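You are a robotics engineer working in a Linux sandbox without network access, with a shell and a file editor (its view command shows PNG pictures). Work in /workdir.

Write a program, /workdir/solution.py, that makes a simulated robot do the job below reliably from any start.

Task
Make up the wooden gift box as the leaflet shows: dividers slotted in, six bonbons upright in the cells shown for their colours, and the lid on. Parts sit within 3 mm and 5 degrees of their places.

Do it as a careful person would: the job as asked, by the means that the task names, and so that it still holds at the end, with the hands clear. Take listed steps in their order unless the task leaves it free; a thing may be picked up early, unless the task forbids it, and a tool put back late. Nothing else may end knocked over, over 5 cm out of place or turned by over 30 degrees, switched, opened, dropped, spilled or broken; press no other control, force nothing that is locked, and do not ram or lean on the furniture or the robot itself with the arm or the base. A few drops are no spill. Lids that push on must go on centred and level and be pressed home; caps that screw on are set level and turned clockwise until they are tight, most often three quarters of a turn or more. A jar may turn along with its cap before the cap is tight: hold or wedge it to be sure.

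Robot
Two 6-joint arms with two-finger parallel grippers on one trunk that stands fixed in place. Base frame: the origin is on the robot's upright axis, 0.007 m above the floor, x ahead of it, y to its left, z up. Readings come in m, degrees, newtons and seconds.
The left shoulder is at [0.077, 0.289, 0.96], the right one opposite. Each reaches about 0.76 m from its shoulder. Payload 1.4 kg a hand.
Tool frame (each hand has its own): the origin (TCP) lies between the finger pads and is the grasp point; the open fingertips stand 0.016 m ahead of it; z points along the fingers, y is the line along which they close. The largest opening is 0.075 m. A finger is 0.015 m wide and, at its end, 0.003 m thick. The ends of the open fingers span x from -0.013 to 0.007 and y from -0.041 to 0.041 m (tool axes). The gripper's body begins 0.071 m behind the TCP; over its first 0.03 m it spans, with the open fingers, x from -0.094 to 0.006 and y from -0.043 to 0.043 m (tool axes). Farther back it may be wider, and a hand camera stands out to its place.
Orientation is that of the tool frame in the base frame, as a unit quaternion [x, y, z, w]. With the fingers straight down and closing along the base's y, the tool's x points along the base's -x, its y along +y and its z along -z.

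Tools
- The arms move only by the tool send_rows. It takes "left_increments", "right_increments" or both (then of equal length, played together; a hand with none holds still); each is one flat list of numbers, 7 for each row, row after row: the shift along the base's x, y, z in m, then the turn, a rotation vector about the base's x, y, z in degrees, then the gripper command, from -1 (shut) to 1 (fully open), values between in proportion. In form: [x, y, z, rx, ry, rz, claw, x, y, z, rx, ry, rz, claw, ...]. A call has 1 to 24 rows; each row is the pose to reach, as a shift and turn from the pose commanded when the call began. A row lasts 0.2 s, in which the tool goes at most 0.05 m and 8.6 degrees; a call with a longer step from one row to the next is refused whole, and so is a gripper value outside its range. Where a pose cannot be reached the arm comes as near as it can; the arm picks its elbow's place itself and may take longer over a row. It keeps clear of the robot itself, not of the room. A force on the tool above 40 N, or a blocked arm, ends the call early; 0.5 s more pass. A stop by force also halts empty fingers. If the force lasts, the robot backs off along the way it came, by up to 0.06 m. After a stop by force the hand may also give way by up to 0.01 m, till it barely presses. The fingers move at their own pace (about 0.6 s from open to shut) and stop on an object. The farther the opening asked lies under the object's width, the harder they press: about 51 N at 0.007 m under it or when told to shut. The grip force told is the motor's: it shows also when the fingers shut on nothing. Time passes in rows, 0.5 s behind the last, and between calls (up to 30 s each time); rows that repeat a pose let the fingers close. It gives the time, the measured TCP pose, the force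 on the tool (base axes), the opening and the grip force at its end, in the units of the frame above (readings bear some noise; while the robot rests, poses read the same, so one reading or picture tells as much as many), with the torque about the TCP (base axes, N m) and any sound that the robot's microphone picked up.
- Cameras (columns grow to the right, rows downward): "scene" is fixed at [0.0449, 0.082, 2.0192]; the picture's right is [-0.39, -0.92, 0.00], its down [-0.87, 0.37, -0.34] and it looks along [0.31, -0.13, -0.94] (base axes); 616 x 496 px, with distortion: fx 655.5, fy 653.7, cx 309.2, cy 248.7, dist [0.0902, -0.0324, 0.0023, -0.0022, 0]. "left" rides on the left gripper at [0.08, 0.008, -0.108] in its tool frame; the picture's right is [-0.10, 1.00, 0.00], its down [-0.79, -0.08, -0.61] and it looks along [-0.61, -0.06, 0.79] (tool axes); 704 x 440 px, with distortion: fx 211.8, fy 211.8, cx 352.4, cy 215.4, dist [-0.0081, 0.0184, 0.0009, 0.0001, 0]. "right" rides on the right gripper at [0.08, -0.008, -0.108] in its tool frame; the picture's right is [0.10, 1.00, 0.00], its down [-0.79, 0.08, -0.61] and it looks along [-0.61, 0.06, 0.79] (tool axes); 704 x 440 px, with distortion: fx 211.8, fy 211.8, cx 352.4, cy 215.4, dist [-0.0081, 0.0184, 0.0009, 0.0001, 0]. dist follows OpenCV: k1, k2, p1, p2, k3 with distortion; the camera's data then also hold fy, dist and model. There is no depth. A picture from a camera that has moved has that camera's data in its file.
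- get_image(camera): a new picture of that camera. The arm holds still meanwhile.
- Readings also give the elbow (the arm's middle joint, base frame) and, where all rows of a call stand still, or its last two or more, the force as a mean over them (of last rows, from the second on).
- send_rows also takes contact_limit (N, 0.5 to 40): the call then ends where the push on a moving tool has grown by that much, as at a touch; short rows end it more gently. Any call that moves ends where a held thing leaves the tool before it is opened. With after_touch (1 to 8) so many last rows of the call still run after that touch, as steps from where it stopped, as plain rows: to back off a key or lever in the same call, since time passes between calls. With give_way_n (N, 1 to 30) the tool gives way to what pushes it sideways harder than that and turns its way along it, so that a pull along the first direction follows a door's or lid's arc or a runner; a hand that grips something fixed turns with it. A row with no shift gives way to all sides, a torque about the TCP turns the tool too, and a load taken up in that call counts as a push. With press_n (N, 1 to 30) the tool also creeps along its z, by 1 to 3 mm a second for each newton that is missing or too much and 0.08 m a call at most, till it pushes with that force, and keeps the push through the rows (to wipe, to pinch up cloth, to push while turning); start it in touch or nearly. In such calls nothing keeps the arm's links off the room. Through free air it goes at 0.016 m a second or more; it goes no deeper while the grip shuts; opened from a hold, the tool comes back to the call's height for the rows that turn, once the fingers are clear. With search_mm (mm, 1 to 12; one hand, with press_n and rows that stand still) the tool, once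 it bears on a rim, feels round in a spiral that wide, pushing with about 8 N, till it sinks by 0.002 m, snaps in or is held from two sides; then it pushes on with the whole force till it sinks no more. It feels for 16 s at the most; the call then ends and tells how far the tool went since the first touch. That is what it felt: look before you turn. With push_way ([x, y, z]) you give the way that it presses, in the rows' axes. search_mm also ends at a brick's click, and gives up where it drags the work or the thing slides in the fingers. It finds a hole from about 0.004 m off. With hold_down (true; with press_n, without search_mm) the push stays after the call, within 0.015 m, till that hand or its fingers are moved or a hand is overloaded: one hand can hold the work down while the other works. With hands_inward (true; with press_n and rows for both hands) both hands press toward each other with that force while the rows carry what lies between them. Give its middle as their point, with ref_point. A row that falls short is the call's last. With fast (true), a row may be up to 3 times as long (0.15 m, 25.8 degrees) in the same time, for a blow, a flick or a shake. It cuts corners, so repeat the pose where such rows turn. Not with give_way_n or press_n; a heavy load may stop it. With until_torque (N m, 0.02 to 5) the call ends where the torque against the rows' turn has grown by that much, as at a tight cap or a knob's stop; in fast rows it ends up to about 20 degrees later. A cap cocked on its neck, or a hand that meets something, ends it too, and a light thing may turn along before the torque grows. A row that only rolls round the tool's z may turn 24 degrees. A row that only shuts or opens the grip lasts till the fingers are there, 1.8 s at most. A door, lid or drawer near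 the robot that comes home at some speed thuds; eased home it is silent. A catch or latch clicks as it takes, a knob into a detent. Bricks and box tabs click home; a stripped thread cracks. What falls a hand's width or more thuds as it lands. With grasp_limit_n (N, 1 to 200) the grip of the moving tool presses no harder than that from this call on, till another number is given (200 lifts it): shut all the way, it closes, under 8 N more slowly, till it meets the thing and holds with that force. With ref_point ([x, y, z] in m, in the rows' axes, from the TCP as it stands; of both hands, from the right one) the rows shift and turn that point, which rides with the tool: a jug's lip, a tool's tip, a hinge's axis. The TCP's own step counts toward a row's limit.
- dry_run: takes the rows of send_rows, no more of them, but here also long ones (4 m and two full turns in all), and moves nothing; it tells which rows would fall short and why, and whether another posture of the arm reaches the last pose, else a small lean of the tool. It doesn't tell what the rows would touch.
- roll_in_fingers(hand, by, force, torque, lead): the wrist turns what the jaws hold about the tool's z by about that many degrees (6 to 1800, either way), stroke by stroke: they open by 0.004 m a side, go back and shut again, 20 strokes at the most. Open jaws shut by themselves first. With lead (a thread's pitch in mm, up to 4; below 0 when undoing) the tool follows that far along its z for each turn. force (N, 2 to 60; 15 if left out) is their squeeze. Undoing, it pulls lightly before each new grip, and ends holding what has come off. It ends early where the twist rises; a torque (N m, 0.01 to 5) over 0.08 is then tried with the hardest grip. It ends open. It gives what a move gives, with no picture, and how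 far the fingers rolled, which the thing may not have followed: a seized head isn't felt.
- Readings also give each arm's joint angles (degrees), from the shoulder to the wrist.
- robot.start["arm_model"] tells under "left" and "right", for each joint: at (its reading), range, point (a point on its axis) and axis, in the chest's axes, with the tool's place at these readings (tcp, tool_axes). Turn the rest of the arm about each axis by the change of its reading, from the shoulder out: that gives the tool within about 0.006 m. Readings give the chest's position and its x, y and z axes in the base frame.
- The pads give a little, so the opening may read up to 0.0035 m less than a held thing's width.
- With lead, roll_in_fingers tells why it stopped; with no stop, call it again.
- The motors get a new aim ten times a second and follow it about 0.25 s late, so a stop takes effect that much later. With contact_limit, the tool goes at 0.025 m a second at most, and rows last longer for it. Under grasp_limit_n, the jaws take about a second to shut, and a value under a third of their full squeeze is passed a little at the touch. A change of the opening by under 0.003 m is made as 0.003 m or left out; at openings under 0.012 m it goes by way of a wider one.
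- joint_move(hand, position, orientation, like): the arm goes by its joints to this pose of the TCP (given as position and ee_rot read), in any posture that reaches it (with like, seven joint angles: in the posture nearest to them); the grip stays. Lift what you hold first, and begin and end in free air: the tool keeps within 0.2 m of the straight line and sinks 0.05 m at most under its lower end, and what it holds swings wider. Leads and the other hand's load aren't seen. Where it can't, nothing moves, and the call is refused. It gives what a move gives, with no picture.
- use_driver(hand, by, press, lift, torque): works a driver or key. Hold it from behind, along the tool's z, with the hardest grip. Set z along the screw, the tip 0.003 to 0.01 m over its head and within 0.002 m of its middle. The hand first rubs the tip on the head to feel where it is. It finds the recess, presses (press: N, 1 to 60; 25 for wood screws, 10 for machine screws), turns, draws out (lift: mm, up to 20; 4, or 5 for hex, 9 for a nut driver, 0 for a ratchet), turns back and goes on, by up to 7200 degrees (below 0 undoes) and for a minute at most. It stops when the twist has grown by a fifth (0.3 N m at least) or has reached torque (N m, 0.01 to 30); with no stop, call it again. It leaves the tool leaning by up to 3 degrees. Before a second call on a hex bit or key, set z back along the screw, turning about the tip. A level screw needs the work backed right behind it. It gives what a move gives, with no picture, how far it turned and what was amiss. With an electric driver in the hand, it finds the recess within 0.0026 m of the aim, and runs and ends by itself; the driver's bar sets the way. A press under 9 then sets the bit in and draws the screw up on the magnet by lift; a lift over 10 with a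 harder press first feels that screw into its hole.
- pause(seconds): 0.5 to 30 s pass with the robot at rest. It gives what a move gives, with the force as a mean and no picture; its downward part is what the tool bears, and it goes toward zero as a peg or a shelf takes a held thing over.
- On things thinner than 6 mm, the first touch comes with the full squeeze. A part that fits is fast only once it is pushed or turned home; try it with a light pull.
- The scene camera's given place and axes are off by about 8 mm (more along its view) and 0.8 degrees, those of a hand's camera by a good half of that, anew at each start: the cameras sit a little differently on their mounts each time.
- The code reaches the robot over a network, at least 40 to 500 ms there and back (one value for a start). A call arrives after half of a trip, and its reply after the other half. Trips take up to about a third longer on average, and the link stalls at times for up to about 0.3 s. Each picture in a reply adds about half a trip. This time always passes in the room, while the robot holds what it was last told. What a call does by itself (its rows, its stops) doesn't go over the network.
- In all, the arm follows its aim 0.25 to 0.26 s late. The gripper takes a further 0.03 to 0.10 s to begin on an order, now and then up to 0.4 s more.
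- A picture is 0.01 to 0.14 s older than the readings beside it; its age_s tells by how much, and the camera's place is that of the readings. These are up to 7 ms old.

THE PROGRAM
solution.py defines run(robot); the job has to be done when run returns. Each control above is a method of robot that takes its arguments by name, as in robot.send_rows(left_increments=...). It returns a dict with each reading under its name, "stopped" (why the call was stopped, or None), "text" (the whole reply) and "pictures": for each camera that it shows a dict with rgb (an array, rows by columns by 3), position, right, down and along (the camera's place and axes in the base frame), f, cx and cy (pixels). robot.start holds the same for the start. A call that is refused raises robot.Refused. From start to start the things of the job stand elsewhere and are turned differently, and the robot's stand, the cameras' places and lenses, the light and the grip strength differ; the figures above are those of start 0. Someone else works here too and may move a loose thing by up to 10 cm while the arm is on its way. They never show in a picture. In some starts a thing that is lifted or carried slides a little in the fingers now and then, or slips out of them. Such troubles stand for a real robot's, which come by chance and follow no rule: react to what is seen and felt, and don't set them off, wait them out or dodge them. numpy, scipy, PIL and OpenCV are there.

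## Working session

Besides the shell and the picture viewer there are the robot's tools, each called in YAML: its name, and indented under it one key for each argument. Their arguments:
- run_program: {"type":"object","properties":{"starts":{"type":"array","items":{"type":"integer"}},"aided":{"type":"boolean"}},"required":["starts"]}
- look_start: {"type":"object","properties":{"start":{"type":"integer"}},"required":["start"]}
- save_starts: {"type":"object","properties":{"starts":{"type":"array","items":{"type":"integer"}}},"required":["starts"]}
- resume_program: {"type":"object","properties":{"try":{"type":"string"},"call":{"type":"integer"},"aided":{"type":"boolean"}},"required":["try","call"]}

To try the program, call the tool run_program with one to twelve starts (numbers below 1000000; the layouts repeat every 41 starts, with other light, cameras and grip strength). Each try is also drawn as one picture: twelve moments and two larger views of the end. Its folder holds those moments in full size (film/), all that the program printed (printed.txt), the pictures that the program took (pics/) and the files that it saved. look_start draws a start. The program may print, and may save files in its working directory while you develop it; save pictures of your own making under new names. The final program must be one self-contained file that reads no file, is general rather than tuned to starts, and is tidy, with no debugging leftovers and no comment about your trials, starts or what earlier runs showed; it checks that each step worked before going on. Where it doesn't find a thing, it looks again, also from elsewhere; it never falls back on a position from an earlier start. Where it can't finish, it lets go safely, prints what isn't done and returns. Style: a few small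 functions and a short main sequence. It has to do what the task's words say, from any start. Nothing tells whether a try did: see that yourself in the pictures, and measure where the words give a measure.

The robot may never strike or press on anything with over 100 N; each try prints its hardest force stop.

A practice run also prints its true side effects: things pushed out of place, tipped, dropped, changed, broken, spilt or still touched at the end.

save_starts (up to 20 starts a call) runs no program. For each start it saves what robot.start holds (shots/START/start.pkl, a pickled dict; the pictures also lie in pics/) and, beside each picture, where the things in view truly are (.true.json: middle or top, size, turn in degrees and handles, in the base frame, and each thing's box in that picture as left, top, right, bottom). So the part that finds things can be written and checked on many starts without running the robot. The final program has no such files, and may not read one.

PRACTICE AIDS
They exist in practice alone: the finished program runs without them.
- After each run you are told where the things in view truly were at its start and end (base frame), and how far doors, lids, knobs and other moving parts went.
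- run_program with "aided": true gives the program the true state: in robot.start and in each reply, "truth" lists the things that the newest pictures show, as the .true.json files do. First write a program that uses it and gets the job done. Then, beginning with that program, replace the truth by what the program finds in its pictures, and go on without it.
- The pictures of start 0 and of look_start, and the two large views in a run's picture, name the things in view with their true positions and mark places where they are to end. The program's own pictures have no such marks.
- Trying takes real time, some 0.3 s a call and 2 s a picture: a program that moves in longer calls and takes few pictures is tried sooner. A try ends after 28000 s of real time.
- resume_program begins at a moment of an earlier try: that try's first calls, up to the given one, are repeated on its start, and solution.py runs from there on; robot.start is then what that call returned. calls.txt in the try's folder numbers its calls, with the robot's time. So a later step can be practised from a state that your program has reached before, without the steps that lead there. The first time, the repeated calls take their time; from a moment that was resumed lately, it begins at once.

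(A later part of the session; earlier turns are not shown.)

```bash
cd /workdir; cat src/g_steps.py src/h_main.py
```

```text
# ---------------------------------------------------------------------------------- handling

# How near to its aim a part must be steered, along and about its axes.
ROUGHLY = (2.5, 2.5, 3, 3, 3, 3)
CLOSELY = (1.5, 1.3, 1.5, 2, 2, 1.5)
EXACTLY = (0.9, 0.9, 1.8, 2, 1.5, 0.8)

# How far a thing may be found to have shifted and turned in the fingers.
PLAY = {"box": (0.15, 0.2, 1, 0.5, 2, 0.5), "divider": (1.5, 0.2, 0.01, 0.5, 0.01, 0.5),
        "lid": (0.15, 0.2, 1, 0.5, 2, 0.5), "bonbon": (0.15, 0.2, 1, 0.01, 0.01, 0.01)}


def check_grasp(hand, view):
    """See that the thing is still in the fingers, and note if it has slid in them."""
    thing, before = hand.held, hand.tool @ hand.grasp
    if not hand.is_gripping():
        raise Trouble(f"the {thing.name} is not in the hand")
    with suppress(Trouble):
        guesses = [shift(z=-slide) @ before for slide in (range(0, 11, 2) if thing.shape is LID else [0])]
        frame, quality = max((fit(view, thing.shape, guess, PLAY[thing.kind], pivot=hand.hold.spot)
                              for guess in guesses), key=itemgetter(1))
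        points, pixels, _ = view.project(thing.shape, frame)
        if quality > 0.55 and norm(view.pixels(before, points) - pixels, axis=1).max() > 1:
            hand.grasp = inv(hand.tool) @ frame
    if thing.kind == "divider" and abs((inv(before) @ hand.tool @ hand.grasp)[0, 3]) > 1.2:
        raise Trouble(f"the {thing.name} has slid in the fingers")


def observe(bench, hand, goal):
    """Look at the goal, and at what the hand brings to the box."""
    view, before = hand.look(), goal.pose
    if not bench.find(bench.unobstructed(view, hand), goal) or norm(offsets_of(inv(before) @ goal.pose)) > 25:
        raise Trouble(f"the {goal.name} is not where it was")
    if hand.held and goal is bench.box:
        check_grasp(hand, bench.inside(view, hand.held, hand.tool @ hand.grasp))
    return view


def steer(bench, hand, goal, offset, tolerance):
    """Bring what the hand holds, or is about to hold, to this offset from the goal."""
    for lenience in (1, 1, 1.2, 1.4, 1.7, 2.1, 2.7 + bench.mishaps / 3):
        before = goal.pose
        hand.settle(before @ offset @ inv(hand.grasp))
        ray = unit(observe(bench, hand, goal).eye(goal.pose))
        if goal.soft and not goal.home:     # only its width tells how far off it is: pool the looks
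            change = (inv(before) @ goal.pose)[:3, 3]
            goal.place(before @ pose(change - ray * dot(ray, change) / 2))
        error = offsets_of(inv(goal.pose @ offset) @ hand.tool @ hand.grasp)
        if (abs(error) / tolerance).max() < lenience:
            return
        if error[2] > 5.5:
            break
    raise Trouble(f"the hand does not come into line with the {goal.name}")


def lead(bench, hand, *offsets, step=5, sway=0):
    """Take the held part through these offsets from the box."""
    hand.glide(*[bench.box.pose @ offset @ inv(hand.grasp) for offset in offsets], step=step, sway=sway)


def sink(bench, hand, *offsets, **manner):
    """Lead the held part down through these offsets; tells how far above the last one it stays."""
    lead(bench, hand, *offsets, **manner)
    observe(bench, hand, bench.box)
    height = (inv(bench.box.pose) @ hand.tool @ hand.grasp)[2, 3]
    if height > max(offsets[-1][2, 3] + 4, hand.held.seat[2, 3] + 2.5):
        raise Trouble(f"the {hand.held.name} is caught")
    return height - offsets[-1][2, 3]


def approach(bench, thing, plan):
    """Bring the open fingers round the thing as planned."""
    hand, hold, boxed = plan.hand, plan.hold, thing.home is bench.box
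    hand.hold, hand.grasp = hold, inv(hold.tool)
    above = shift(z=36 if boxed else 24) @ plan.facing @ hold.tool
    hand.spread = SNUG if boxed and thing.soft else hold.width + (8 if boxed else 16)
    if boxed:
        hand.grip(hand.spread + 8)
    hand.grip(hand.spread)
    bench.go(hand, thing.pose @ above)
    observe(bench, hand, thing)
    hand.glide(thing.pose @ above)
    if boxed:
        steer(bench, hand, thing, shift(z=14) @ plan.facing, EXACTLY)
        hand.glide(thing.pose @ plan.facing @ hold.tool, step=3)
        if thing in bench.parts:    # on a tipped bonbon any grip will do
            observe(bench, hand, thing)
            if (inv(thing.pose) @ hand.tool @ hand.grasp)[2, 3] > 3.5:
                raise Trouble(f"the fingers do not get down to the {thing.name}")
    else:   # a bonbon may stand lower than it looks, and must not be caught by its top
        steer(bench, hand, thing, shift(z=-1.5 * thing.round) @ plan.facing, CLOSELY)


def pick(bench, thing, plan):
    """Take hold of the thing as planned and lift it a little."""
    hand, hold = plan.hand, plan.hold
    thing.misses.append(thing.pose @ plan.facing @ hold.tool)
    approach(bench, thing, plan)
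    if thing.soft:
        hand.pinch(in_cell=thing.home is bench.box)
    else:
        hand.grip(0)
    if not hand.is_gripping():
        if hand.squeeze > BARELY:
            hand.grip(hand.spread)
        if thing.soft:
            thing.lose(thing.pose)
        raise Trouble(f"the fingers have missed the {thing.name}")
    thing.misses.pop()
    error = offsets_of(inv(hand.tool @ hand.grasp @ hold.spot) @ thing.pose @ plan.facing @ hold.spot)
    hand.grasp = hand.grasp @ hold.spot @ displaced(error * [1, 0, 1, 0, 1, 0]) @ inv(hold.spot)
    hand.held, hand.taken_at = thing, hand.tool
    thing.place(thing.pose)
    bench.shape_rack()
    hand.glide(shift(z=16) @ hand.tool, step=6)


def let_go(hand):
    hand.grip(hand.spread)
    hand.held = None
    hand.glide(shift(z=45) @ hand.tool)


def comes_free(bench, hand):
    """Draw the hand up out of the box, and go down again if the box has come along."""
    low = hand.tool
    hand.glide(shift(z=45) @ low)
    if bench.find(bench.unobstructed(hand.look(), hand), bench.box):
        return True
    hand.glide(low, step=5)
    return False


def slanted(seat, corner, inward, height, rise=0):
    """A pose over the seat in which one corner hangs lower than the next ones, by this rise."""
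    sides = np.sign([*corner, 0])
    x, y = (np.degrees(rise / 2 / reach) if reach else 0 for reach in corner)
    return seat @ pose(height * UP - inward * sides) @ turn(-y, x, about=(*corner, 0))


def easiest(hand, goal, offsets):
    """That of these offsets from the goal to which the arm best brings what it holds."""
    return max(offsets, key=lambda offset: slack(hand.side, goal.pose @ offset @ hand.hold.tool))


def standing_pose(bench, hand):
    """Where the divider between the fingers is seen to stand on top of the rack."""
    rack, shape, slips = bench.rack, hand.held.shape, np.arange(-18, 18, 0.5)
    view = observe(bench, hand, rack)
    frame = levelled(inv(rack.pose) @ hand.tool @ inv(hand.hold.tool))
    frame = rack.pose @ shift(z=RACK_TOP - frame[2, 3]) @ frame
    wood = sample(view.colour("slat"), view.pixels(frame, grid(slips + shape.blocks[0, 0, 0], [0], [0])))
    frame = frame @ shift(x=slips[np.cumsum(wood).argmin()])
    return fit(view, shape, frame, (2, 0.3, 0.1, 0.5, 0.1, 0.5), (3, 2, 1.5))[0]


def square_up(bench, hand):
    """Let the held divider stand on top of the rack between the fingers, and take it anew."""
    rack, hold = bench.rack, hand.hold
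    locate(bench, rack)
    stand = easiest(hand, rack, [shift(-26, 0, RACK_TOP) @ turn(z=angle) for angle in (90, -90)])
    hand.grasp = inv(hold.tool)
    bench.go(hand, rack.pose @ shift(z=45) @ stand @ hold.tool, height=125)
    observe(bench, hand, rack)
    steer(bench, hand, rack, shift(z=35) @ stand, ROUGHLY)
    frame = rack.pose @ shift(z=1) @ stand
    hand.glide(frame @ hold.tool, step=4)
    for _ in range(3):
        hand.grip(hold.width + 3)
        hand.glide(frame @ hold.tool, step=2)
        hand.grip(0)
        frame = standing_pose(bench, hand)
        hand.grasp = inv(hand.tool) @ frame
        if norm((frame @ hold.tool - hand.tool)[:3, 3]) < 3.5:
            break


def notch_shift(view, frame):
    """How far from its place the long divider's near notch is seen, as a dark line across it."""
    shifts = np.arange(-8, 4.1, 0.25)
    light = sample(view.tones[..., 0], view.pixels(frame, grid(shifts - CELL_X / 2, [0], [SLAT - 1.2])))
    return shifts[np.argmin(light - blurred(light, 10).ravel())]


def insert_long(bench, hand, seat):
    """Dip one end into its groove and draw it to the groove's back, so that the other end fits."""
    at = partial(slanted, shift(z=RIM - FLOOR) @ seat, (-LONG, 0))
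    steer(bench, hand, bench.box, at(1.4, 4, 10), EXACTLY)
    if sink(bench, hand, at(1.4, -3.5, 10), at(-3, -4, 10), step=1, sway=1) > 1:
        raise Trouble("the long divider has missed its groove")
    if all(sink(bench, hand, at(-2, -6, 10), at(-6, -14, 10), step=0.7, sway=1.2) > 1.3 for _ in range(3)):
        raise Trouble("the long divider rests on the rim")
    if abs(notch_shift(hand.look(), hand.tool @ hand.grasp)) > 2.2:
        raise Trouble("the long divider has turned in the fingers")
    sink(bench, hand, at(0, -17), shift(z=-2.5) @ seat, step=2.5)
    let_go(hand)


def insert_short(bench, hand, seat):
    """Slip the divider between the walls end first, then set its notch over the long one's."""
    at = partial(slanted, shift(z=RIM - FLOOR) @ seat, (-SHORT, 0))
    steer(bench, hand, bench.box, at(5, 5, 12), ROUGHLY)
    sink(bench, hand, at(5, -6, 12), at(-3, -6, 12), at(-7, -6, 6), at(-7, -8), step=3)
    steer(bench, hand, bench.box, shift(z=SLAT + 4) @ seat, (2, 0.9, 2.5, 2, 2, 1))
    sink(bench, hand, shift(z=6) @ seat, step=1.2, sway=1.2)
    sink(bench, hand, shift(z=-2.5) @ seat, step=3)
    let_go(hand)


def insert_bonbon(bench, hand, seat):
    """Lower the bonbon into the middle of its cell."""
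    bonbon = hand.held
    steer(bench, hand, bench.box, shift(z=22) @ seat, (2.5, 1.3, 3, 3, 3, 3))
    steer(bench, hand, bench.box, shift(z=2.4) @ seat, (0.7, 0.6, 1.2, 3, 3, 3))
    hand.release()
    if not comes_free(bench, hand):
        hand.pinch(in_cell=True)
        hand.held = bonbon
        raise Trouble("the box has come up with the fingers")


def insert_lid(bench, hand, seat):
    """Dip one corner of the lid's plug into the box, draw it into the corner, and press it home."""
    at = partial(slanted, shift(z=PLUG) @ seat, (-64, -43))
    steer(bench, hand, bench.box, at(3.5, 4, 9), CLOSELY)
    lead(bench, hand, at(3.5, -4, 9), at(-2, -4.5, 9), at(-4, -6.5), step=2.5)
    hand.press(20)
    let_go(hand)


# ------------------------------------------------------------------------------- making room

def free_places(bench, *movable, size=(72, 50)):
    """Places for a thing of this half size once these things are moved, and how tight each one is."""
    spots = patches(bench.table)

    def cells(frames, points):
        return (moved(frames, points) - spots[0, 0])[..., 1::-1] / PATCH

    for thing in movable:
        bench.bare |= (abs(moved(inv(thing.pose), spots)[..., :2]) < (82, 60)).all(-1) & (bench.top > 0)
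    free = np.uint8(bench.bare)
    for thing in bench.things:
        if (thing.home or thing) not in movable and not thing.lost:
            cv2.fillConvexPoly(free, cv2.convexHull(np.int32(cells(thing.pose, thing.shape.points).round())), 0)
    room = PATCH * cv2.distanceTransform(free, cv2.DIST_L2, 5)
    middles = spots[::2, ::2][room[::2, ::2] > size[1] + 5]
    places = np.concatenate([pose(middles) @ turn(z=angle) for angle in range(0, 360, 15)])
    gaps = sample(room, cells(places, dots(ring(*size, 0)))).min(1)
    return places[gaps > 14], np.maximum(35 - gaps[gaps > 14], 0) / 4


def filling_costs(bench, places):
    return sum(least_costs(bench, part, places @ part.seat) * (0.3 if part.round else 1)
               for part in bench.parts if not part.done)


def best_place(bench, *movable):
    """The free place at which the box is filled most easily, and what that costs."""
    places, costs = free_places(bench, *movable)
    carrying = least_costs(bench, bench.box, places)
    costs += filling_costs(bench, places) + np.where(carrying < 100, 3 + carrying / 10, np.inf)
    costs += norm((places - bench.box.pose)[:, :2, 3], axis=1) / 200
    return min(zip(costs, places), key=itemgetter(0), default=(np.inf, None))


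def carry(bench, thing, place):
    """Set the thing down at another place on the table; a soft one is let go just short of it."""
    locate(bench, thing)
    plan = best_plan(bench, thing, place)
    hand = plan.hand
    if not hand.held:
        pick(bench, thing, plan)
        hand.grasp = hand.grasp @ inv(plan.facing)
        hand.hold = plan.hold._replace(spot=plan.facing @ plan.hold.spot, tool=plan.facing @ plan.hold.tool)
    place = place @ best_plan(bench, thing, place).way
    bench.go(hand, shift(z=14) @ place @ inv(hand.grasp))
    check_grasp(hand, hand.look())
    hand.glide(shift(z=5 if thing.soft else -1) @ place @ inv(hand.grasp), step=3)
    thing.place(place)
    let_go(hand)
    observe(bench, hand, thing)


def make_room(bench):
    """Set the box where the hands can fill it; on a crowded table the lid makes way for it."""
    box, lid = bench.box, bench.parts[-1]
    for thing in [box] + bench.parts:
        locate(bench, thing)
    staying = filling_costs(bench, np.array([box.pose]))[0]
    moving, place = best_place(bench, box)
    swapping, lid_place = best_place(bench, box, lid)
    if swapping + 10 < min(staying, moving):
        places, costs = free_places(bench, lid)
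        costs += least_costs(bench, lid, places) + 100 * (norm((places - lid_place)[:, :2, 3], axis=1) < 185)
        if costs.min(initial=100) < 100:
            persist(carry, bench, lid, places[costs.argmin()])
            moving, place = best_place(bench, box)
    if moving < staying:
        persist(carry, bench, box, place)


# ------------------------------------------------------------------------------------ checks

def cameras_over(bench, spot, hand=None):
    """Bring a hand's camera over the spot from several sides, as nearly from above as the arms allow."""
    tilts, yaws = grid(range(0, 41, 5), range(0, 360, 15)).T
    tools = np.array([spot @ turn(z=yaw) @ turn(y=-tilt) for tilt, yaw in zip(tilts, yaws)])
    tools = tools @ DOWN @ shift(-50, 0, -72)
    off_picture = np.clip((inv(tools) @ bench.box.pose)[:, 0, 3], 0, 100)
    costs = tilts / 10 + off_picture / 60 + [strain(one, tools) + (one is not hand) for one in bench.hands]
    for _ in range(3 if costs.min() < np.inf else 0):
        which, best = np.unravel_index(costs.argmin(), costs.shape)
        bench.go(bench.hands[which], tools[best])
        yield bench.hands[which]
        costs[:, abs(wrapped(yaws - yaws[best])) < 40] += 5


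def looks_into(bench, hand, cell):
    return (observe(bench, one, bench.box) for one in cameras_over(bench, cell, hand))


def looks_at_lid(bench, hand, seat):
    for height in (45, 65, 85):
        bench.go(hand, shift(z=height) @ seat @ hand.hold.tool)
        yield hand.look()


def check_divider(bench, divider, view, seat):
    """How far a divider is seen to be askew; its top is lighter and redder than what lies beside it."""
    box, angles = bench.box, np.arange(-16, 16.1, 0.5)
    points = grid(np.linspace(-0.9, 0.9, 40) * divider.shape.blocks[0, 1, 0], [0, -3.2, 3.2], [SLAT])
    pixels = view.pixels(box.pose @ seat @ [turn(z=angle) for angle in angles], points)
    glow = (sample(view.tones, pixels) @ [0.5, 1, 0]).reshape(len(angles), -1, 3)
    ridge = np.clip(glow @ [1, -0.5, -0.5], -0.3, 0.3).mean(1)
    if ridge.max() < 0.04:
        return None
    divider.place(box.pose @ seat @ turn(z=angles[ridge.argmax()] / 2), box)
    return 0.6 * abs(angles[ridge.argmax()])


def note_in_cell(bench, bonbon, cell, view, frame):
    """How far from its cell's middle a bonbon is. The fingers fit in only about there, and draw it there."""
    cell = bench.box.pose @ cell
    frame = inv(cell) @ frame
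    ray = view.eye(cell) - frame[:3, 3] - 15 * UP
    offset = (frame[:3, 3] - ray * frame[2, 3] / ray[2])[:2]
    spot = np.where(np.arange(2) == abs(offset).argmax(), offset, np.clip(offset, -0.7, 0.7))
    bonbon.place(cell @ shift(*spot) @ turn(z=90 * round(heading(frame) / 90)), bench.box)
    return norm(offset)


def check_bonbon(bench, bonbon, view, seat):
    """How far from the middle of its cell a bonbon is seen to stand."""
    view = bench.inside(view, bonbon, bench.box.pose @ seat)
    guesses = bench.box.pose @ seat @ pose(grid([0, -4, 4], [0, -4, 4], [0]))
    frame, quality = best_match(view, bonbon.shape, guesses, (3, 3, 3, 0.01, 0.01, 0.01))
    if quality < 0.7 or norm((frame - guesses[0])[:2, 3]) > 15:     # a tipped one matches poorly
        return None
    return note_in_cell(bench, bonbon, seat, view, frame)


def check_lid(bench, lid, view, seat):
    """How far the lid is seen to stand proud or to slope."""
    seat = bench.box.pose @ seat
    frame, _ = best_match(view, LID, [seat], (3, 3, 3, 2, 2, 2))
    if frame is None:
        return None
    lid.place(frame)
    return max((inv(seat) @ frame)[2, 3], lean(inv(seat) @ frame))


def misfit(bench, part):
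    """How far a part that has been put in is seen to be from its seat, in mm or degrees."""
    locate(bench, bench.box)
    hand, seat = part.plan.hand, part.seat @ part.plan.way
    for view in (looks_at_lid if part.shape is LID else looks_into)(bench, hand, bench.box.pose @ seat):
        error = part.check(bench, part, view, seat)
        if error is not None:
            return error
    part.lose(bench.box.pose @ part.seat)
    return np.inf


# ---------------------------------------------------------------------------- strayed bonbons

def recognise(bonbon, view, places, least):
    """The bonbon, standing or tipped, if the view shows it this clearly near one of these places."""
    guesses = [place @ turn(z=angle) for place in places for angle in range(0, 360, 12)]
    clearness, shape, frame = match_tipped(view, bonbon.shape.ways_to_lie, guesses, 7)
    if clearness < least:
        return None
    found, bonbon.tipped.shape = bonbon.tipped if shape.tilt else bonbon, shape
    found.place(frame)
    return found


def seek_in_cell(bench, bonbon, cell, least):
    for view in looks_into(bench, None, bench.box.pose @ cell):
        view = bench.inside(aside_from(view, bench.bonbons), bonbon, bench.box.pose @ cell)
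        found = recognise(bonbon, view, [bench.box.pose @ cell], least)
        if found:
            note_in_cell(bench, found, cell, view, found.pose)
            return found
    return None


def seek(bench, bonbon, near, least):
    """The bonbon as it is seen from above at about this place, standing or tipped, if it is there."""
    near = shift(*near[:2, 3], bench.table + DISH / 2)
    for other in bench.bonbons:
        if abs((inv(bench.box.pose @ other.seat) @ near)[:2, 3]).max() < 23:
            return seek_in_cell(bench, bonbon, other.seat, least)
    around = bench.top & (norm(patches(near[2, 3]) - near[:3, 3], axis=-1) < 110)
    for hand in cameras_over(bench, near):
        view = aside_from(hand.look(), [bench.box, bench.rack, *bench.bonbons])
        places = [place for shape in bonbon.shape.ways_to_lie
                  for place in sweep(view, shape, near[2, 3], around)[:1]]
        found = places and recognise(bonbon, view, places, least)
        if found:
            return found
    return None


def likely_places(bench, bonbon, near):
    """Where a bonbon that was lost here may be: on the spot, in a free cell, or where its colour shows."""
    def distance(place):
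        return norm((place - near)[:2, 3])

    yield near
    cells = [bench.box.pose @ other.seat for other in bench.bonbons if not other.done]
    yield from sorted((cell for cell in cells if 20 < distance(cell) < 110), key=distance)
    places = pose(patches(bench.table)[bench.top > 0])
    votes = sum(np.clip(colour_score(view, bonbon.shape.spots, places) - 0.3, 0, 0.5)
                for view in looks_around(bench, near))
    for _ in range(3):
        if votes.max() > 0.7:
            yield places[votes.argmax()]
            votes[norm(places - places[votes.argmax()], axis=(1, 2)) < 30] = 0


def stand_up(bench, tipped):
    """Lay a tipped bonbon where there is room and reach, and turn it back toward its base."""
    hold, = holds((0, 0, 8), 180, 28.4, 0, [38])
    raised = grounded(turn(y=-58, about=(0, 0, 14)), tipped.shape.points) @ hold.tool
    places, costs = free_places(bench, size=(50, 15))
    places = places @ shift(x=-35)
    here = (norm((places - tipped.pose)[:, :2, 3], axis=1) < 10) & (places[:, :3, 0] @ tipped.pose[:3, 0] > 0.98)
    here &= not any(hand.held for hand in bench.hands)
    places[here] = tipped.pose
    costs += np.where(here, 0, 8 + least_costs(bench, tipped, places))
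    costs += sum(6 * (norm((places - tool)[:, :2, 3], axis=1) < 30) for tool in tipped.misses)
    costs = costs + [strain(hand, places @ hold.tool) + strain(hand, places @ raised) for hand in bench.hands]
    if costs.min(initial=100) >= 100:
        raise Impossible("there is no room to stand up a tipped bonbon")
    which, best = np.unravel_index(costs.argmin(), costs.shape)
    if not here[best]:
        carry(bench, tipped, places[best])
    hand = bench.hands[which]
    pick(bench, tipped, Plan(hand, np.eye(4), hold, np.eye(4)))
    hand.glide(shift(z=12) @ tipped.pose @ raised, shift(z=-1) @ tipped.pose @ raised, step=6)
    let_go(hand)


def track_down(bench, bonbon):
    """The bonbon as it is found, standing or tipped; a faint likeness will do only as a last resort."""
    bonbon.lose(bonbon.pose)
    for least in (0.83, 0.75):
        for near in likely_places(bench, bonbon, bonbon.pose):
            found = seek(bench, bonbon, near, least)
            if found:
                return found
    raise Impossible(f"the {bonbon.name} is nowhere to be seen")


def recover(bench, bonbon):
    """Find a bonbon that has got away, and see that it stands upright."""
    for _ in range(8):
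        if not any(hand.held for hand in bench.hands) and track_down(bench, bonbon) is bonbon:
            return
        bonbon.home, bonbon.offset, bonbon.lost = bonbon.tipped, np.eye(4), True
        stand_up(bench, bonbon.tipped)
    raise Impossible(f"the {bonbon.name} will not stand")


# ------------------------------------------------------------------------------------- steps

def put_in(bench, part):
    """Fetch the part, unless a hand holds it already, and set it into its seat."""
    locate(bench, bench.box)
    if part.round and part.lost:
        persist(recover, bench, part)
    if part.kind == "divider" and part.lost:
        raise Impossible(f"the {part.name} has fallen, and only an upright one can be taken")
    locate(bench, part)
    if not is_feasible(bench, part):
        make_room(bench)
    plan = best_plan(bench, part, bench.box.pose @ part.seat)
    hand, seat = plan.hand, part.seat @ plan.way
    if not hand.held:
        pick(bench, part, plan)
    elif part.kind == "divider":
        square_up(bench, hand)
    above = shift(z=RIM + 14 - seat[2, 3]) @ seat
    if part.shape is LID:   # it hides most of the box, so the first look is from aside
        above = easiest(hand, bench.box, [above @ pose(aside * plan.hold.tool[:3, 1]) for aside in (-40, 40)])
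    bench.go(hand, bench.box.pose @ above @ inv(hand.grasp))
    observe(bench, hand, bench.box)
    steer(bench, hand, bench.box, above, 4)
    part.insert(bench, hand, seat)
    part.plan = plan


def put_back(bench, hand):
    with suppress(Trouble):
        bench.go(hand, shift(z=4 if hand.held.soft else 10) @ hand.taken_at)
        if not hand.held.soft:
            hand.press(5)
        let_go(hand)


def back_off(bench):
    """Lift the hands clear of everything, and note if one has lost what it held."""
    bench.mishaps += 1
    for hand in bench.hands:
        with suppress(Trouble):
            part, spot = hand.held, (inv(bench.box.pose) @ hand.tool @ hand.grasp)[:3, 3]
            if part in bench.parts and (abs(spot) < (72, 50, RIM)).all() and not comes_free(bench, hand):
                hand.release()
                raise Impossible(f"the {part.name} is stuck in the box")
            if hand.tool[2, 3] < bench.table + 75:
                hand.glide(shift(z=bench.table + 80 - hand.tool[2, 3]) @ hand.tool, step=6)
        if hand.held and not hand.is_gripping():
            hand.held.lose(hand.tool @ hand.grasp)
            if hand.opening > 1 and hand.squeeze > BARELY:      # it hangs askew
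                put_back(bench, hand)
            hand.held = None
        if not hand.held and hand.squeeze > BARELY:
            hand.grip(75)


def persist(step, bench, *arguments):
    """Do the step, backing off and trying again when it goes wrong."""
    for _ in range(8):
        try:
            return step(bench, *arguments)
        except Trouble as trouble:
            print("Trying again:", trouble)
            back_off(bench)
    raise Impossible("a step went wrong too often")


def install(bench, part):
    """Put the part in, and again until it is seen to sit well; tells whether it had to be handled."""
    for tries, allowed in enumerate((2.5, 2.2, 2.3, 2.5, 2.7, 2.9)):
        if tries:
            persist(put_in, bench, part)
        error = persist(misfit, bench, part) if part.plan else np.inf
        part.done = error < allowed or error < 2.7 and not is_feasible(bench, part)
        if part.done:
            part.error = error
            return tries > 0
        bench.mishaps += part.plan is not None
    raise Impossible(f"the {part.name} will not sit in its place")


def fill(bench, parts):
    """Install the parts in order; go over those put in before after any mishap, and at the end."""
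    for _ in range(25):
        bench.mishaps = 0
        handled = [install(bench, part) for part in parts if not bench.mishaps]
        if not any(handled) and not bench.mishaps:
            return
    raise Impossible("the parts keep nudging each other")


def stand_clear(bench):
    """Set down what a hand may still hold where it came from, and take both hands away."""
    for hand in bench.hands:
        if hand.held:
            put_back(bench, hand)
        with suppress(Trouble):
            hand.travel(station(hand, PARKED), bench.table + 110)


# --------------------------------------------------------------------------------------- job

LEAFLET = (("green", "brown", "pink"),
           ("orange", "white", "purple"))


def dividers():
    middle = holds((0, 0, 8.5), 0, 3, 18, range(-10, 41, 5))
    beside_notch = [hold for tilt in range(0, 41, 5) for hold in holds((11 + tilt / 7, 0, 8.5), 0, 3, 20, [tilt])]
    yield Thing("long divider", divider_shape(LONG), middle, shift(z=FLOOR), insert_long, check_divider)
    for x in (-CELL_X / 2, CELL_X / 2):
        yield Thing("short divider", divider_shape(SHORT), beside_notch, shift(x, 0, FLOOR) @ turn(z=90),
                    insert_short, check_divider)


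def bonbons():
    upright = [hold for roll, tilt in product((-8, 0, 8), range(10, 41, 5))
               for hold in holds((0, 0, 11.8 - tilt / 16), 0, 28.4, 13, [tilt], roll=roll)]
    any_way = [hold for roll, yaw in product((-8, 0, 8), range(0, 360, 30))
               for hold in holds((0, 0, 9), yaw, 31, 13, range(10, 41, 10),
                                 {180: 0, 90: 1, 270: 1, 0: 3}.get(yaw, 5), roll, least=21)]
    for y, row in zip((CELL_Y, -CELL_Y), LEAFLET):
        for x, colour in zip((CELL_X, 0, -CELL_X), row):
            yield Thing(colour + " bonbon", Dome(colour), upright, shift(x, y, FLOOR),
                        insert_bonbon, check_bonbon, Thing("tipped bonbon", None, any_way))


def box_lid():
    by_handle = holds((0, 0, 16), 0, 13.2, 25, range(10, 41, 5))
    by_handle += holds((0, 0, 16), 90, 47.2, 20, range(10, 46, 5), cost=1)
    return Thing("lid", LID, by_handle, shift(z=RIM - PLUG), insert_lid, check_lid)


def run(robot):
    contents, lid = [*dividers(), *bonbons()], box_lid()
    bench = Bench(robot, contents + [lid])
    try:
        persist(survey, bench)
        persist(make_room, bench)
        fill(bench, contents)
        install(bench, lid)
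        print("Done. Seen off their places by:", ", ".join(f"{p.name} {p.error:.1f}" for p in bench.parts))
    except (Trouble, Impossible) as reason:
        print(f"Stopping, as {reason}. Not in place:", ", ".join(p.name for p in bench.parts if not p.done))
    stand_clear(bench)
```

```bash
cd /workdir; cat src/e_things.py src/f_bench.py; cat dev/mk.sh; cat dev/tail.py
```

```text
# ------------------------------------------------------------------------------------ things

Hold = namedtuple("Hold", "spot tool width least cost")
Plan = namedtuple("Plan", "hand facing hold way")


class Thing:
    """A thing of the job: where it was last seen, how to hold it, and its seat in the box."""

    def __init__(self, name, shape, holds=(), seat=np.eye(4), insert=None, check=None, tipped=None):
        self.name, self.shape, self.holds, self.seat = name, shape, holds, seat
        self.insert, self.check = insert, check
        self.tipped = tipped                        # a bonbon as it is when it has tipped over
        self.kind = name.split()[-1]
        self.soft, self.round = self.kind == "bonbon", isinstance(shape, Dome)
        self.home, self.offset = None, np.eye(4)    # what it stands in, and its pose there
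        self.misses = []                            # tool poses in which it could not be taken
        self.lost, self.done, self.plan, self.error = True, False, None, None

    @property
    def pose(self):
        return self.home.pose @ self.offset if self.home else self.offset

    def place(self, frame, home=None):
        self.home, self.offset, self.lost = home, inv(home.pose) @ frame if home else frame, False

    def lose(self, near):
        self.home, self.offset, self.lost = None, near, True


def holds(place, yaw, width, best_tilt, tilts, cost=0, roll=0, least=None):
    tips = pose(place) @ turn(z=yaw)
    return [Hold(tips @ shift(z=4), tips @ turn(x=roll) @ hand_pose(0, 0, 0, 0, tilt), width,
                 least or 0.9 * width - 1.9, cost + ((tilt - best_tilt) / 10) ** 2) for tilt in tilts]


def strain(hand, tools):
    """A cost that grows as these poses, and the way down to them, near the arm's limits."""
    readings = hand.readings(tools, 1)
    room = np.minimum(slack(hand.side, readings), slack(hand.side, shift(z=45) @ readings))
    return np.interp(room, (-3, 0, 5, 10, 20), (40, 12, 2, 0.5, 0), left=np.inf)


def crowding(frame, hold):
    """A cost for fingers in a bonbon's cell: they must pass the rim, and lean off a wall beside them."""
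    cell, tool = (frame[:2, 3] / (CELL_X, CELL_Y)).round(), frame @ hold.tool
    outline = moved(tool, FINGER_PROFILE)
    room = np.min((64.8, 43.4) - abs(outline[outline[:, 2] < RIM, :2]))
    sideways, roll = cell @ tool[:2, 1].round(), np.sign(tool[2, 1].round(1))
    off_middle = abs((frame[:2, 3] - cell * (CELL_X, CELL_Y)) @ tool[:2, 1])
    if room < 2 or off_middle > 1 or sideways and roll != sideways:
        return np.inf
    return max(5 - room, 0) / 2 + (2 + 4 * abs(tool[0, 1]) if sideways else abs(roll))


def hindrance(bench, bonbon, tools):
    """A cost for what stands in the way of the open fingers, or of the camera's sight of the bonbon."""
    others = np.vstack([moved(other.pose, other.shape.points) for other in bench.things
                        if other is not bonbon and not other.lost])
    others = others[norm(others - bonbon.pose[:3, 3], axis=1) < 30 + others[:, 2] - bench.table]
    gaps = others[:, None, None] - moved(tools, along(finger_edges(44) + [((0, 0, TIP), (30, 0, -30))], 6)[0])
    return ((norm(gaps[..., :2], axis=-1) < 5) & (gaps[..., 2] > -3)).any(0).sum(-1)


def plans(bench, thing, seats):
    """All ways to take the thing to these seats, each with its costs."""
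    def turns(step):
        return [turn(z=angle) for angle in range(0, 360, max(step, thing.shape.symmetry))]

    facings, frames = turns(90 if thing.home else 15), thing.pose
    if thing.home is bench.box and thing in bench.parts:    # it goes along with the box
        frames = (seats @ inv(thing.seat) @ thing.offset)[..., None, :, :]
    in_hand = [(hand, hand.hold) for hand in bench.hands if hand.held is thing]
    usable = [hand for hand in bench.hands if not (hand.held and thing.kind in ("box", "lid"))]
    for hand, hold in in_hand or product(usable, thing.holds):
        tools = thing.pose @ facings @ hold.tool
        costs = strain(hand, frames @ facings @ hold.tool) + [hold.cost + abs(heading(t)) / 200 for t in tools]
        costs += sum(2 * (norm((tools - tool)[:, :3, :3], axis=(1, 2)) < 0.2) for tool in thing.misses)
        if thing.soft and thing.home:
            costs += [crowding(frame, hold) for frame in thing.offset @ facings]
        elif thing.soft:
            costs += hindrance(bench, thing, tools)
        for way in turns(90):
            cost = (0 if in_hand else costs.min(-1)) + (crowding(thing.seat @ way, hold) if thing.soft else 0)
            if np.min(cost) < np.inf:
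                tools = seats @ way @ hold.tool
                yield (cost + strain(hand, tools) - slack(hand.side, tools) / 500,
                       Plan(hand, facings[costs.argmin() % len(facings)], hold, way))


def best_plan(bench, thing, seat):
    cost, plan = min(plans(bench, thing, seat), key=itemgetter(0), default=(np.inf, None))
    if cost == np.inf:
        raise Impossible(f"no hand can take the {thing.name} to its place")
    return plan


def least_costs(bench, thing, seats):
    return np.min([np.full(len(seats), 100.0)] + [cost for cost, _ in plans(bench, thing, seats)], 0)


def is_feasible(bench, part):
    return least_costs(bench, part, np.array([bench.box.pose @ part.seat]))[0] < 30


# ------------------------------------------------------------------------------ the work place

# Where the left hand looks over the table from (x, y, z, yaw, tilt); the right one mirrors them.
LOOKOUTS = [(320, 300, 930, -30, 5), (400, 200, 890, 25, 15), (440, 60, 890, -15, 20),
            (320, 40, 920, -45, 5), (290, 130, 920, 5, 0)]
PARKED = (300, 420, 930, 0, 5)
RESTING = (20, 20, 3, 0.7, 0.7, 10)


class Bench:
    """The hands, and what is known of the table and the things on it."""

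    def __init__(self, robot, parts):
        self.hands = [Hand(robot, "left", 1), Hand(robot, "right", -1)]
        self.parts, self.table, self.mishaps = parts, 740.0, 0
        self.bonbons = [part for part in parts if part.round]
        self.top = self.bare = None     # maps of the table's top, and of where nothing stands on it
        self.box = Thing("box", BOX, [hold for y in (-46.9, 46.9)
                                      for hold in holds((0, y, RIM - 12), 0, 7, 20, range(0, 46, 5))])
        self.rack = Thing("rack", None)
        self.things = [self.box, self.rack] + parts
        for divider, slot in zip(parts, RACK_SLOTS):
            divider.place(slot, self.rack)
        self.shape_rack()

    def shape_rack(self):
        self.rack.shape = rack_shape([(p.shape, p.offset) for p in self.parts if p.home is self.rack])

    def go(self, hand, target, height=76):
        """Take the hand to the target above everything on the table, with the other one aside."""
        for other in self.hands:
            if other is not hand and norm((other.tool - station(other, PARKED))[:3, 3]) > 40:
                other.travel(station(other, PARKED), self.table + 110)
        hand.travel(target, self.table + (90 if hand.held is self.box else height))

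    def find(self, view, thing):
        """Note where the view shows the thing; tells whether it does."""
        if thing.home:
            if self.find(view, thing.home) and thing.home is self.rack:
                frame, _ = fit(view, thing.shape, thing.pose, (2, 0.3, 0.1, 6, 0.1, 0.3))
                thing.offset = thing.offset @ shift(x=(inv(thing.pose) @ frame)[0, 3])
            return not thing.home.lost
        frame = self.resting_pose(view, thing)
        thing.lost = frame is None
        if not thing.lost:
            turned, symmetry = heading(inv(frame) @ thing.pose), thing.shape.symmetry
            thing.place(frame @ turn(z=symmetry * round(turned / symmetry)))
        return not thing.lost

    def resting_pose(self, view, thing):
        """Where the view shows a loose thing, if it does; away from its last place it must match well."""
        if isinstance(thing.shape, TippedDome):
            clearness, _, frame = match_tipped(view, [thing.shape], [thing.pose], 12)
            return frame if clearness > 0.45 else None
        height = thing.pose[2, 3] - self.table
        if abs(height) < 20:
            guesses = [shift(z=0 if thing.soft else np.clip(height, 0, 3) - height) @ levelled(thing.pose)]
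        else:
            guesses = [thing.pose] if thing.shape is LID else []    # it may lie on the box
        frame, quality = best_match(view, thing.shape, guesses, RESTING)
        if quality < 0.8:
            guesses += sweep(view, thing.shape, self.table, self.top)
            frame, quality = best_match(view, thing.shape, guesses, RESTING)
        expected = quality > 0 and norm((frame - thing.pose)[:3, 3]) < 25
        return frame if quality > (0.6 if expected else 0.8) else None

    def green(self, view):
        """The map of where the view shows the bare table top."""
        return sample(view.colour("table"), view.pixels(np.eye(4), patches(self.table))) > 0.3

    def unobstructed(self, view, hand):
        """The hand's view, less what it holds and the near side of the table behind the robot's stand."""
        if hand.held:
            view = view.without(hand.tool @ hand.grasp, hand.held.shape.hulls)
        if view.camera[0, 3] < 200:
            near = patches(self.table)[(self.green(view).sum(1) > 5).argmax(), 0, 0]
            view = view.without(shift(near, view.camera[1, 3], self.table),
                                [grid([-120, 0], range(-150, 151, 50), [0])])
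        return view

    def inside(self, view, thing, frame):
        """The view of a thing at this pose in the box, less what stands before it."""
        eye, spot = view.eye(self.box.pose), (inv(self.box.pose) @ frame)[:3, 3]
        walls = [] if thing.shape is LID else list(BOX.blocks[:4])
        hulls = []
        if thing.soft:
            walls += [moved(part.seat, part.shape.blocks[0]) for part in self.parts[:3] if part.done]
            hulls += [moved(part.offset, part.shape.points) for part in self.bonbons
                      if part.home is self.box and norm(eye - part.offset[:3, 3]) < norm(eye - spot) - 10]
        for wall in walls:
            axis, middle = np.ptp(wall, axis=0).argmin(), wall.mean(0)
            if ((eye - middle) * np.sign(middle - spot))[axis] > -4:
                hulls.append(grid(*wall.T))
        return view.without(self.box.pose, hulls)


def aside_from(view, things):
    """The view, less those of these things whose place is known."""
    for thing in things:
        if not thing.lost:
            view = view.without(thing.pose, thing.shape.hulls)
    return view


def station(hand, values):
    return hand_pose(*np.multiply(values, [1, hand.side, 1, hand.side, 1]))


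def calibrate(bench, sightings):
    """Find the joints' errors that make all views agree, with things level and on one table."""
    if all(thing.round for _, thing, _, _ in sightings):
        raise Trouble("the box, the rack and the lid are nowhere to be seen")
    hands, things, readings, seen = map(np.array, zip(*sightings))
    flat = np.array([not thing.round for thing in things])

    def places(errors):
        frames = readings @ seen
        for hand, own in zip(bench.hands, errors.reshape(2, 6)):
            mine = hands == hand
            frames[mine] = skewing(hand.side, readings, own)[mine] @ frames[mine]
        return frames

    def disagreement(errors):
        frames = places(errors)
        apart = [frames[things == thing, :3, 3] - np.median(frames[things == thing, :3, 3], 0)
                 for thing in dict.fromkeys(things)]
        return np.r_[np.vstack(apart).ravel() / 2.5, np.degrees(frames[flat, :2, 2]).ravel() / 0.7,
                     (frames[flat, 2, 3] - np.median(frames[flat, 2, 3])) / 2,
                     errors / np.tile([1, 1.5, 1.5, 3, 3, 3], 2)]

    errors = least_squares(disagreement, np.zeros(12), loss="soft_l1").x
    for hand, own in zip(bench.hands, errors.reshape(2, 6)):
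        hand.errors = own
    frames = places(errors)
    bench.table = np.median(frames[flat, 2, 3])
    rays = (frames - readings @ [hand.mount for hand in hands])[:, :3, 3]
    frames[~flat, :3, 3] += (rays * (bench.table + DISH - frames[:, 2:3, 3]) / rays[:, 2:])[~flat]
    for thing in dict.fromkeys(things):
        own = frames[things == thing]
        thing.place(levelled(min(own, key=lambda frame: norm(own - frame, axis=(1, 2)).sum())))


def map_table(bench, shots):
    """Note where the shots show the table's top to be bare, and how far it extends."""
    bench.bare = np.any([bench.green(Hand.view(*shot)) for shot in shots], 0)
    outlines, _ = cv2.findContours(np.uint8(bench.bare), cv2.RETR_EXTERNAL, cv2.CHAIN_APPROX_SIMPLE)
    bench.top = cv2.fillConvexPoly(np.zeros(bench.bare.shape, np.uint8),
                                   cv2.convexHull(max(outlines, key=cv2.contourArea)), 1)


def sightings_in(bench, shots):
    """What these shots show: the hand, the thing, the hand's reading and the thing's pose from there."""
    for hand, picture, reading in shots:
        view = hand.view(picture, reading)
        for thing in [thing for thing in bench.things if not thing.home]:
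            freedom = (20, 20, 12, 0.1, 0.1, 0.1) if thing.round else (20, 20, 12, 4, 4, 10)
            guesses = [thing.pose] * (not thing.lost) + sweep(view, thing.shape, bench.table, bench.top)
            frame, quality = best_match(view, thing.shape, guesses, freedom)
            if quality > (0.85 if thing.round else 0.75):
                yield hand, thing, reading, hand.mount @ inv(view.camera) @ frame


def survey(bench):
    """Look over the table with both hands: find the things, the bare top and the arms' errors."""
    shots = []
    for hand in bench.hands:
        for lookout in LOOKOUTS:
            bench.go(hand, station(hand, lookout))
            shots.append((hand, hand.look().picture, hand.reading))
        pictures = [picture for owner, picture, _ in shots if owner is hand]
        hand.mount, hand.cast = find_mount(pictures, hand.mount, hand.opening), table_tone(pictures)
    map_table(bench, shots)
    for _ in range(2):      # once the errors are roughly known, more is found in the same pictures
        calibrate(bench, list(sightings_in(bench, shots)))
        map_table(bench, shots)


def looks_around(bench, near):
    """Views from one lookout after another, first with the hand that is nearer to this place."""
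    for hand in sorted(bench.hands, key=lambda hand: norm((hand.tool - near)[:3, 3])):
        for lookout in [] if hand.held else LOOKOUTS[::-1]:
            bench.go(hand, station(hand, lookout))
            yield hand.look()


def locate(bench, thing):
    """Look for the thing if it is not where it was last seen."""
    thing = thing.home or thing
    if thing.lost and not any(bench.find(view, thing) for view in looks_around(bench, thing.pose)):
        raise Impossible(f"the {thing.name} is nowhere to be seen")

cd /workdir; cat src/*.py $1 dev/tail.py > solution.py; python3 -c "import solution"


# ---- development only
import pickle as _pk, traceback as _tb, time as _time
np.set_printoptions(precision=1, suppress=True, linewidth=200)
REPLAY = False; _print = print; _out = []
def print(*a):
    _out.append(' '.join(str(x) for x in a))
    if REPLAY: _print(_out[-1])
    else: open('out.txt', 'a').write(_out[-1] + '\n')
class _Rec:
    def __init__(s, r): s.r = r; s.start = r.start; s.Refused = r.Refused; s.log = []; s.n = 0; s.truth = {}; s.t = 0
    def _do(s, name, kw):
        o = getattr(s.r, name)(**kw); s.n += 1
        c = dict(o)
        if c.get('pictures'): c['pictures'] = {k: {a: b for a, b in p.items() if a != 'rgb'} for k, p in c['pictures'].items()}
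        s.log.append((name, kw, c)); s.t = o.get('t', s.t)
        if name == 'get_image': s.truth = o.get('truth', [])
        else:
            s.last = o; t = o['text']
            if o['stopped'] or 'reach' in t or 'sound' in t or 'heard' in t or 'thud' in t or 'click' in t: print('   #%d TEXT' % s.n, [l for l in t.split('\n') if not l.startswith(('left_', 'right_', 'chest', 't:'))])
        return o
    def send_rows(s, **kw): return s._do('send_rows', kw)
    def get_image(s, **kw): return s._do('get_image', kw)
    def pause(s, **kw): return s._do('pause', kw)
_run = run
def run(robot):
    global REC
    REC = _Rec(robot); t0 = _time.process_time()
    try: _run(REC)
    except Exception: print(_tb.format_exc())
    print('END calls', REC.n, 'pics', sum(l[0] == 'get_image' for l in REC.log), 't', REC.t, 'cpu %.0f' % (_time.process_time() - t0))
    _print('\n'.join(l[-160:] for l in _out if l[:1] != ' ')[-120:])
    if not REPLAY: _pk.dump((robot.start, REC.log), open('log.pkl', 'wb'))
def _tp(t): return pose(np.array(t['centre']) * 1e3) @ turn(z=t['yaw'])
def _true(name, near):
    c = [t for t in REC.truth if name in t['name'] and (name != 'box' or t['name'] == 'wooden gift box')]
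    return min(c, key=lambda t: norm(_tp(t)[:3, 3] - near[:3, 3])) if c else None
def _wrap(name, before=None, after=None):
    if name not in globals(): return
    f = globals()[name]
    def g(*a, **k):
        if before: before(*a, **k)
        r = f(*a, **k)
        if after: after(r, *a, **k)
        return r
    globals()[name] = g
_Q = {}
def _inbox(bench, thing, frame, seat=None):
    b, p = _true('box', bench.box.pose), _true(thing.name, frame)
    if not (b and p): return ''
    B = _tp(b) @ shift(z=-20); B = B @ turn(z=180 * round(heading(inv(B) @ bench.box.pose) / 180))
    h = 12.5 if thing.soft else 14 if thing.name == 'lid' else 9
    return 'T%s %s' % (moved(inv(B @ (_Q['seat'] if seat is None else seat)), [_tp(p)[:3, 3]])[0] - [0, 0, h], p['tilt'])
def _obs(r, bench, hand, goal, *a, **k):
    f = hand.tool @ hand.grasp
    q = lambda t: '%.2f' % max([x[1] for x in _Q.get(id(t.shape), [(0, 0)])])
    F = np.array(REC.last[hand.name + '_wrist_force']).round().astype(int)
    if hand.held and goal is bench.box:
        print('  #%d' % REC.n, offsets_of(inv(goal.pose @ _Q['seat']) @ f), _inbox(bench, hand.held, f), 'q', q(goal), q(hand.held), 'slid', offsets_of(inv(hand.hold.spot) @ hand.hold.tool @ hand.grasp @ hand.hold.spot)[[0, 2, 4]], 'F%d' % F[2], 'w%.1f' % hand.opening)
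    else: print('  #%d' % REC.n, goal.name, offsets_of(inv(goal.pose @ _Q['facing']) @ f), 'q', q(goal), 'F', F, 'z %.1f' % (goal.pose[2, 3] - bench.table))
def _pick(bench, thing, plan):
    _Q.update(facing=plan.facing, hold=plan.hold.tool, seat=thing.seat @ plan.way)
    print(' PICK #%d' % REC.n, thing.name, plan.hand.name, 'at', thing.pose[:3, 3], 'tilt %.0f yaw %.0f' % (np.degrees(np.arcsin(plan.hold.tool[0, 2])), heading(thing.pose @ plan.facing @ plan.hold.tool)), 'to yaw %.0f' % heading(bench.box.pose @ _Q['seat'] @ plan.hold.tool), 'roll %.0f' % np.degrees(plan.hold.tool[2, 1]))
def _fit(r, view, shape, *a, **k):
    if _Q.get('view') is not view.picture:
        for key in [key for key in _Q if isinstance(key, int)]: del _Q[key]
    _Q['view'] = view.picture; _Q.setdefault(id(shape), []).append(r)
    if REPLAY and (not KEEP or view.picture['n'] in KEEP): FITS.setdefault(view.picture['n'], [view]).append((shape, *r))
FITS = {}; KEEP = set()
_wrap('observe', after=_obs); _wrap('pick', before=_pick); _wrap('fit', after=_fit)
_wrap('carry', before=lambda b, t, p: print(' CARRY', t.name, offsets_of(t.pose)[[0, 1, 5]].astype(int), offsets_of(p)[[0, 1, 5]].astype(int)))
_wrap('survey', after=lambda r, b, *a: print(' SURVEY #%d table %.1f' % (REC.n, b.table), [h.errors for h in b.hands], 'missing', [p.name for p in b.parts if p.lost]))
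def _bp(plan, bench, thing, seat): _Q.update(seat=thing.seat @ plan.way)
_wrap('best_plan', after=_bp); _wrap('back_off', before=lambda *a: print(' BACK #%d' % REC.n))
def _seat(r, b, p):
    S = p.seat @ p.plan.way; f, q = max(_Q.get(id(p.shape), [(p.pose, 0)]), key=lambda x: x[1])
    print(' SEAT #%d' % REC.n, p.name, '%.1f' % r, offsets_of(inv(b.box.pose @ S) @ f)[:2 if p.round else 6], _inbox(b, p, p.pose, S), '%.2f' % q)
_wrap('misfit', after=_seat)
def _seek(r, b, p, near, *a):
    t = _true(p.name, near)
    print(' SEEK #%d' % REC.n, p.name[:2], near[:2, 3].astype(int), r and (r.name[:2], offsets_of(r.pose)[[0, 1, 5]].astype(int).tolist(), 'boxed' * bool(r.home)), _Q.get('mt'), t and ('T', [round(c * 1e3) for c in t['centre']], t['tilt']))
_wrap('seek', after=_seek); _wrap('match_tipped', after=lambda r, v, *a: (_fit((r[2], r[0]), v, r[1]), _Q.update(mt='%.2f t%d' % (r[0], r[1].tilt))))
_wrap('square_up', after=lambda r, b, h: print(' SQUARED #%d' % REC.n, offsets_of(h.hold.tool @ h.grasp)))
_pinch = Hand.pinch
def _pinch2(hand, in_cell):
    n = REC.n; _pinch(hand, in_cell)
    print(" PINCH%s #%d" % ("c" * in_cell, n), ' '.join('%.1f/%.1f' % (r[hand.name + '_gripper_width'] * 1e3, r[hand.name + '_grip_force']) for _, _, r in REC.log[n:]))
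Hand.pinch = _pinch2
```

```bash
cd /workdir; cat dev/x7.py; cat dev/x18.py; cat dev/ed.py; cat dev/r; ls runs | tail -15
```

```text
_pick0, _dropped = pick, set()
def pick(bench, thing, plan):
    _pick0(bench, thing, plan)
    if thing.round and thing.name not in _dropped:
        _dropped.add(thing.name); hand = plan.hand; _rng = np.random.default_rng(int(hand.reading[0, 3] * 10) + REC.n)
        share = _rng.uniform(0, 1.05)
        goal = (bench.box.pose @ thing.seat)[:3, 3]
        x, y, _ = hand.tool[:3, 3] + share * (goal - hand.tool[:3, 3])
        tilt = np.degrees(np.arcsin(plan.hold.tool[0, 2]))
        for _ in range(300):
            tool = hand_pose(x, y, bench.table + 62, _rng.uniform(-110, 110), _rng.choice([-25, 55]))
            if slack(hand.side, tool) > 3: break
        else: tool = pose([x, y, bench.table + 76], hand.tool[:3, :3])
        bench.go(hand, tool, 90)
        hand.grip(40, GENTLY); hand.grip(28.4, GENTLY)
        print(' DROP', thing.name, '%.2f' % share)
        raise Trouble("test drop")


_ib, _off, _rng = insert_bonbon, set(), np.random.default_rng()
def insert_bonbon(bench, hand, seat):
    if hand.held.name not in _off:
        _off.add(hand.held.name); seat = seat @ shift(x=_rng.choice([-1, 1]) * _rng.uniform(2.8, 4.2))
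    _ib(bench, hand, seat)
def sub(f,*pairs):
    p='/workdir/'+(f if '/' in f else 'src/'+[x for x in __import__('os').listdir('/workdir/src') if x.startswith(f+'_')][0]);s=open(p).read()
    for a,b in zip(pairs[::2],pairs[1::2]):
        if isinstance(a,tuple):
            i=s.index(a[0]);j=s.index(a[1],i+1) if a[1] else len(s);s=s[:i]+b+s[j:]
        else:
            assert a in s,a
            s=s.replace(a,b)
    open(p,'w').write(s)
#!/bin/sh
cd /workdir; dev/b $1 | sed -E 's/(lo|sh)[0-9]+ 0\.[0-9](\/[0-9.]+)?; //g; s/[a-z]{2}[0-9]+ [01]\.[0-9](\/([01]\.[0-9]|2\.[0-5]))?; /./g'
089_start234
089_start277
089_start294
089_start309
089_start320
089_start334
089_start351
089_start362
090_start246
090_start254
090_start359
090_start362
091_start334
091_start359
091_start362
```

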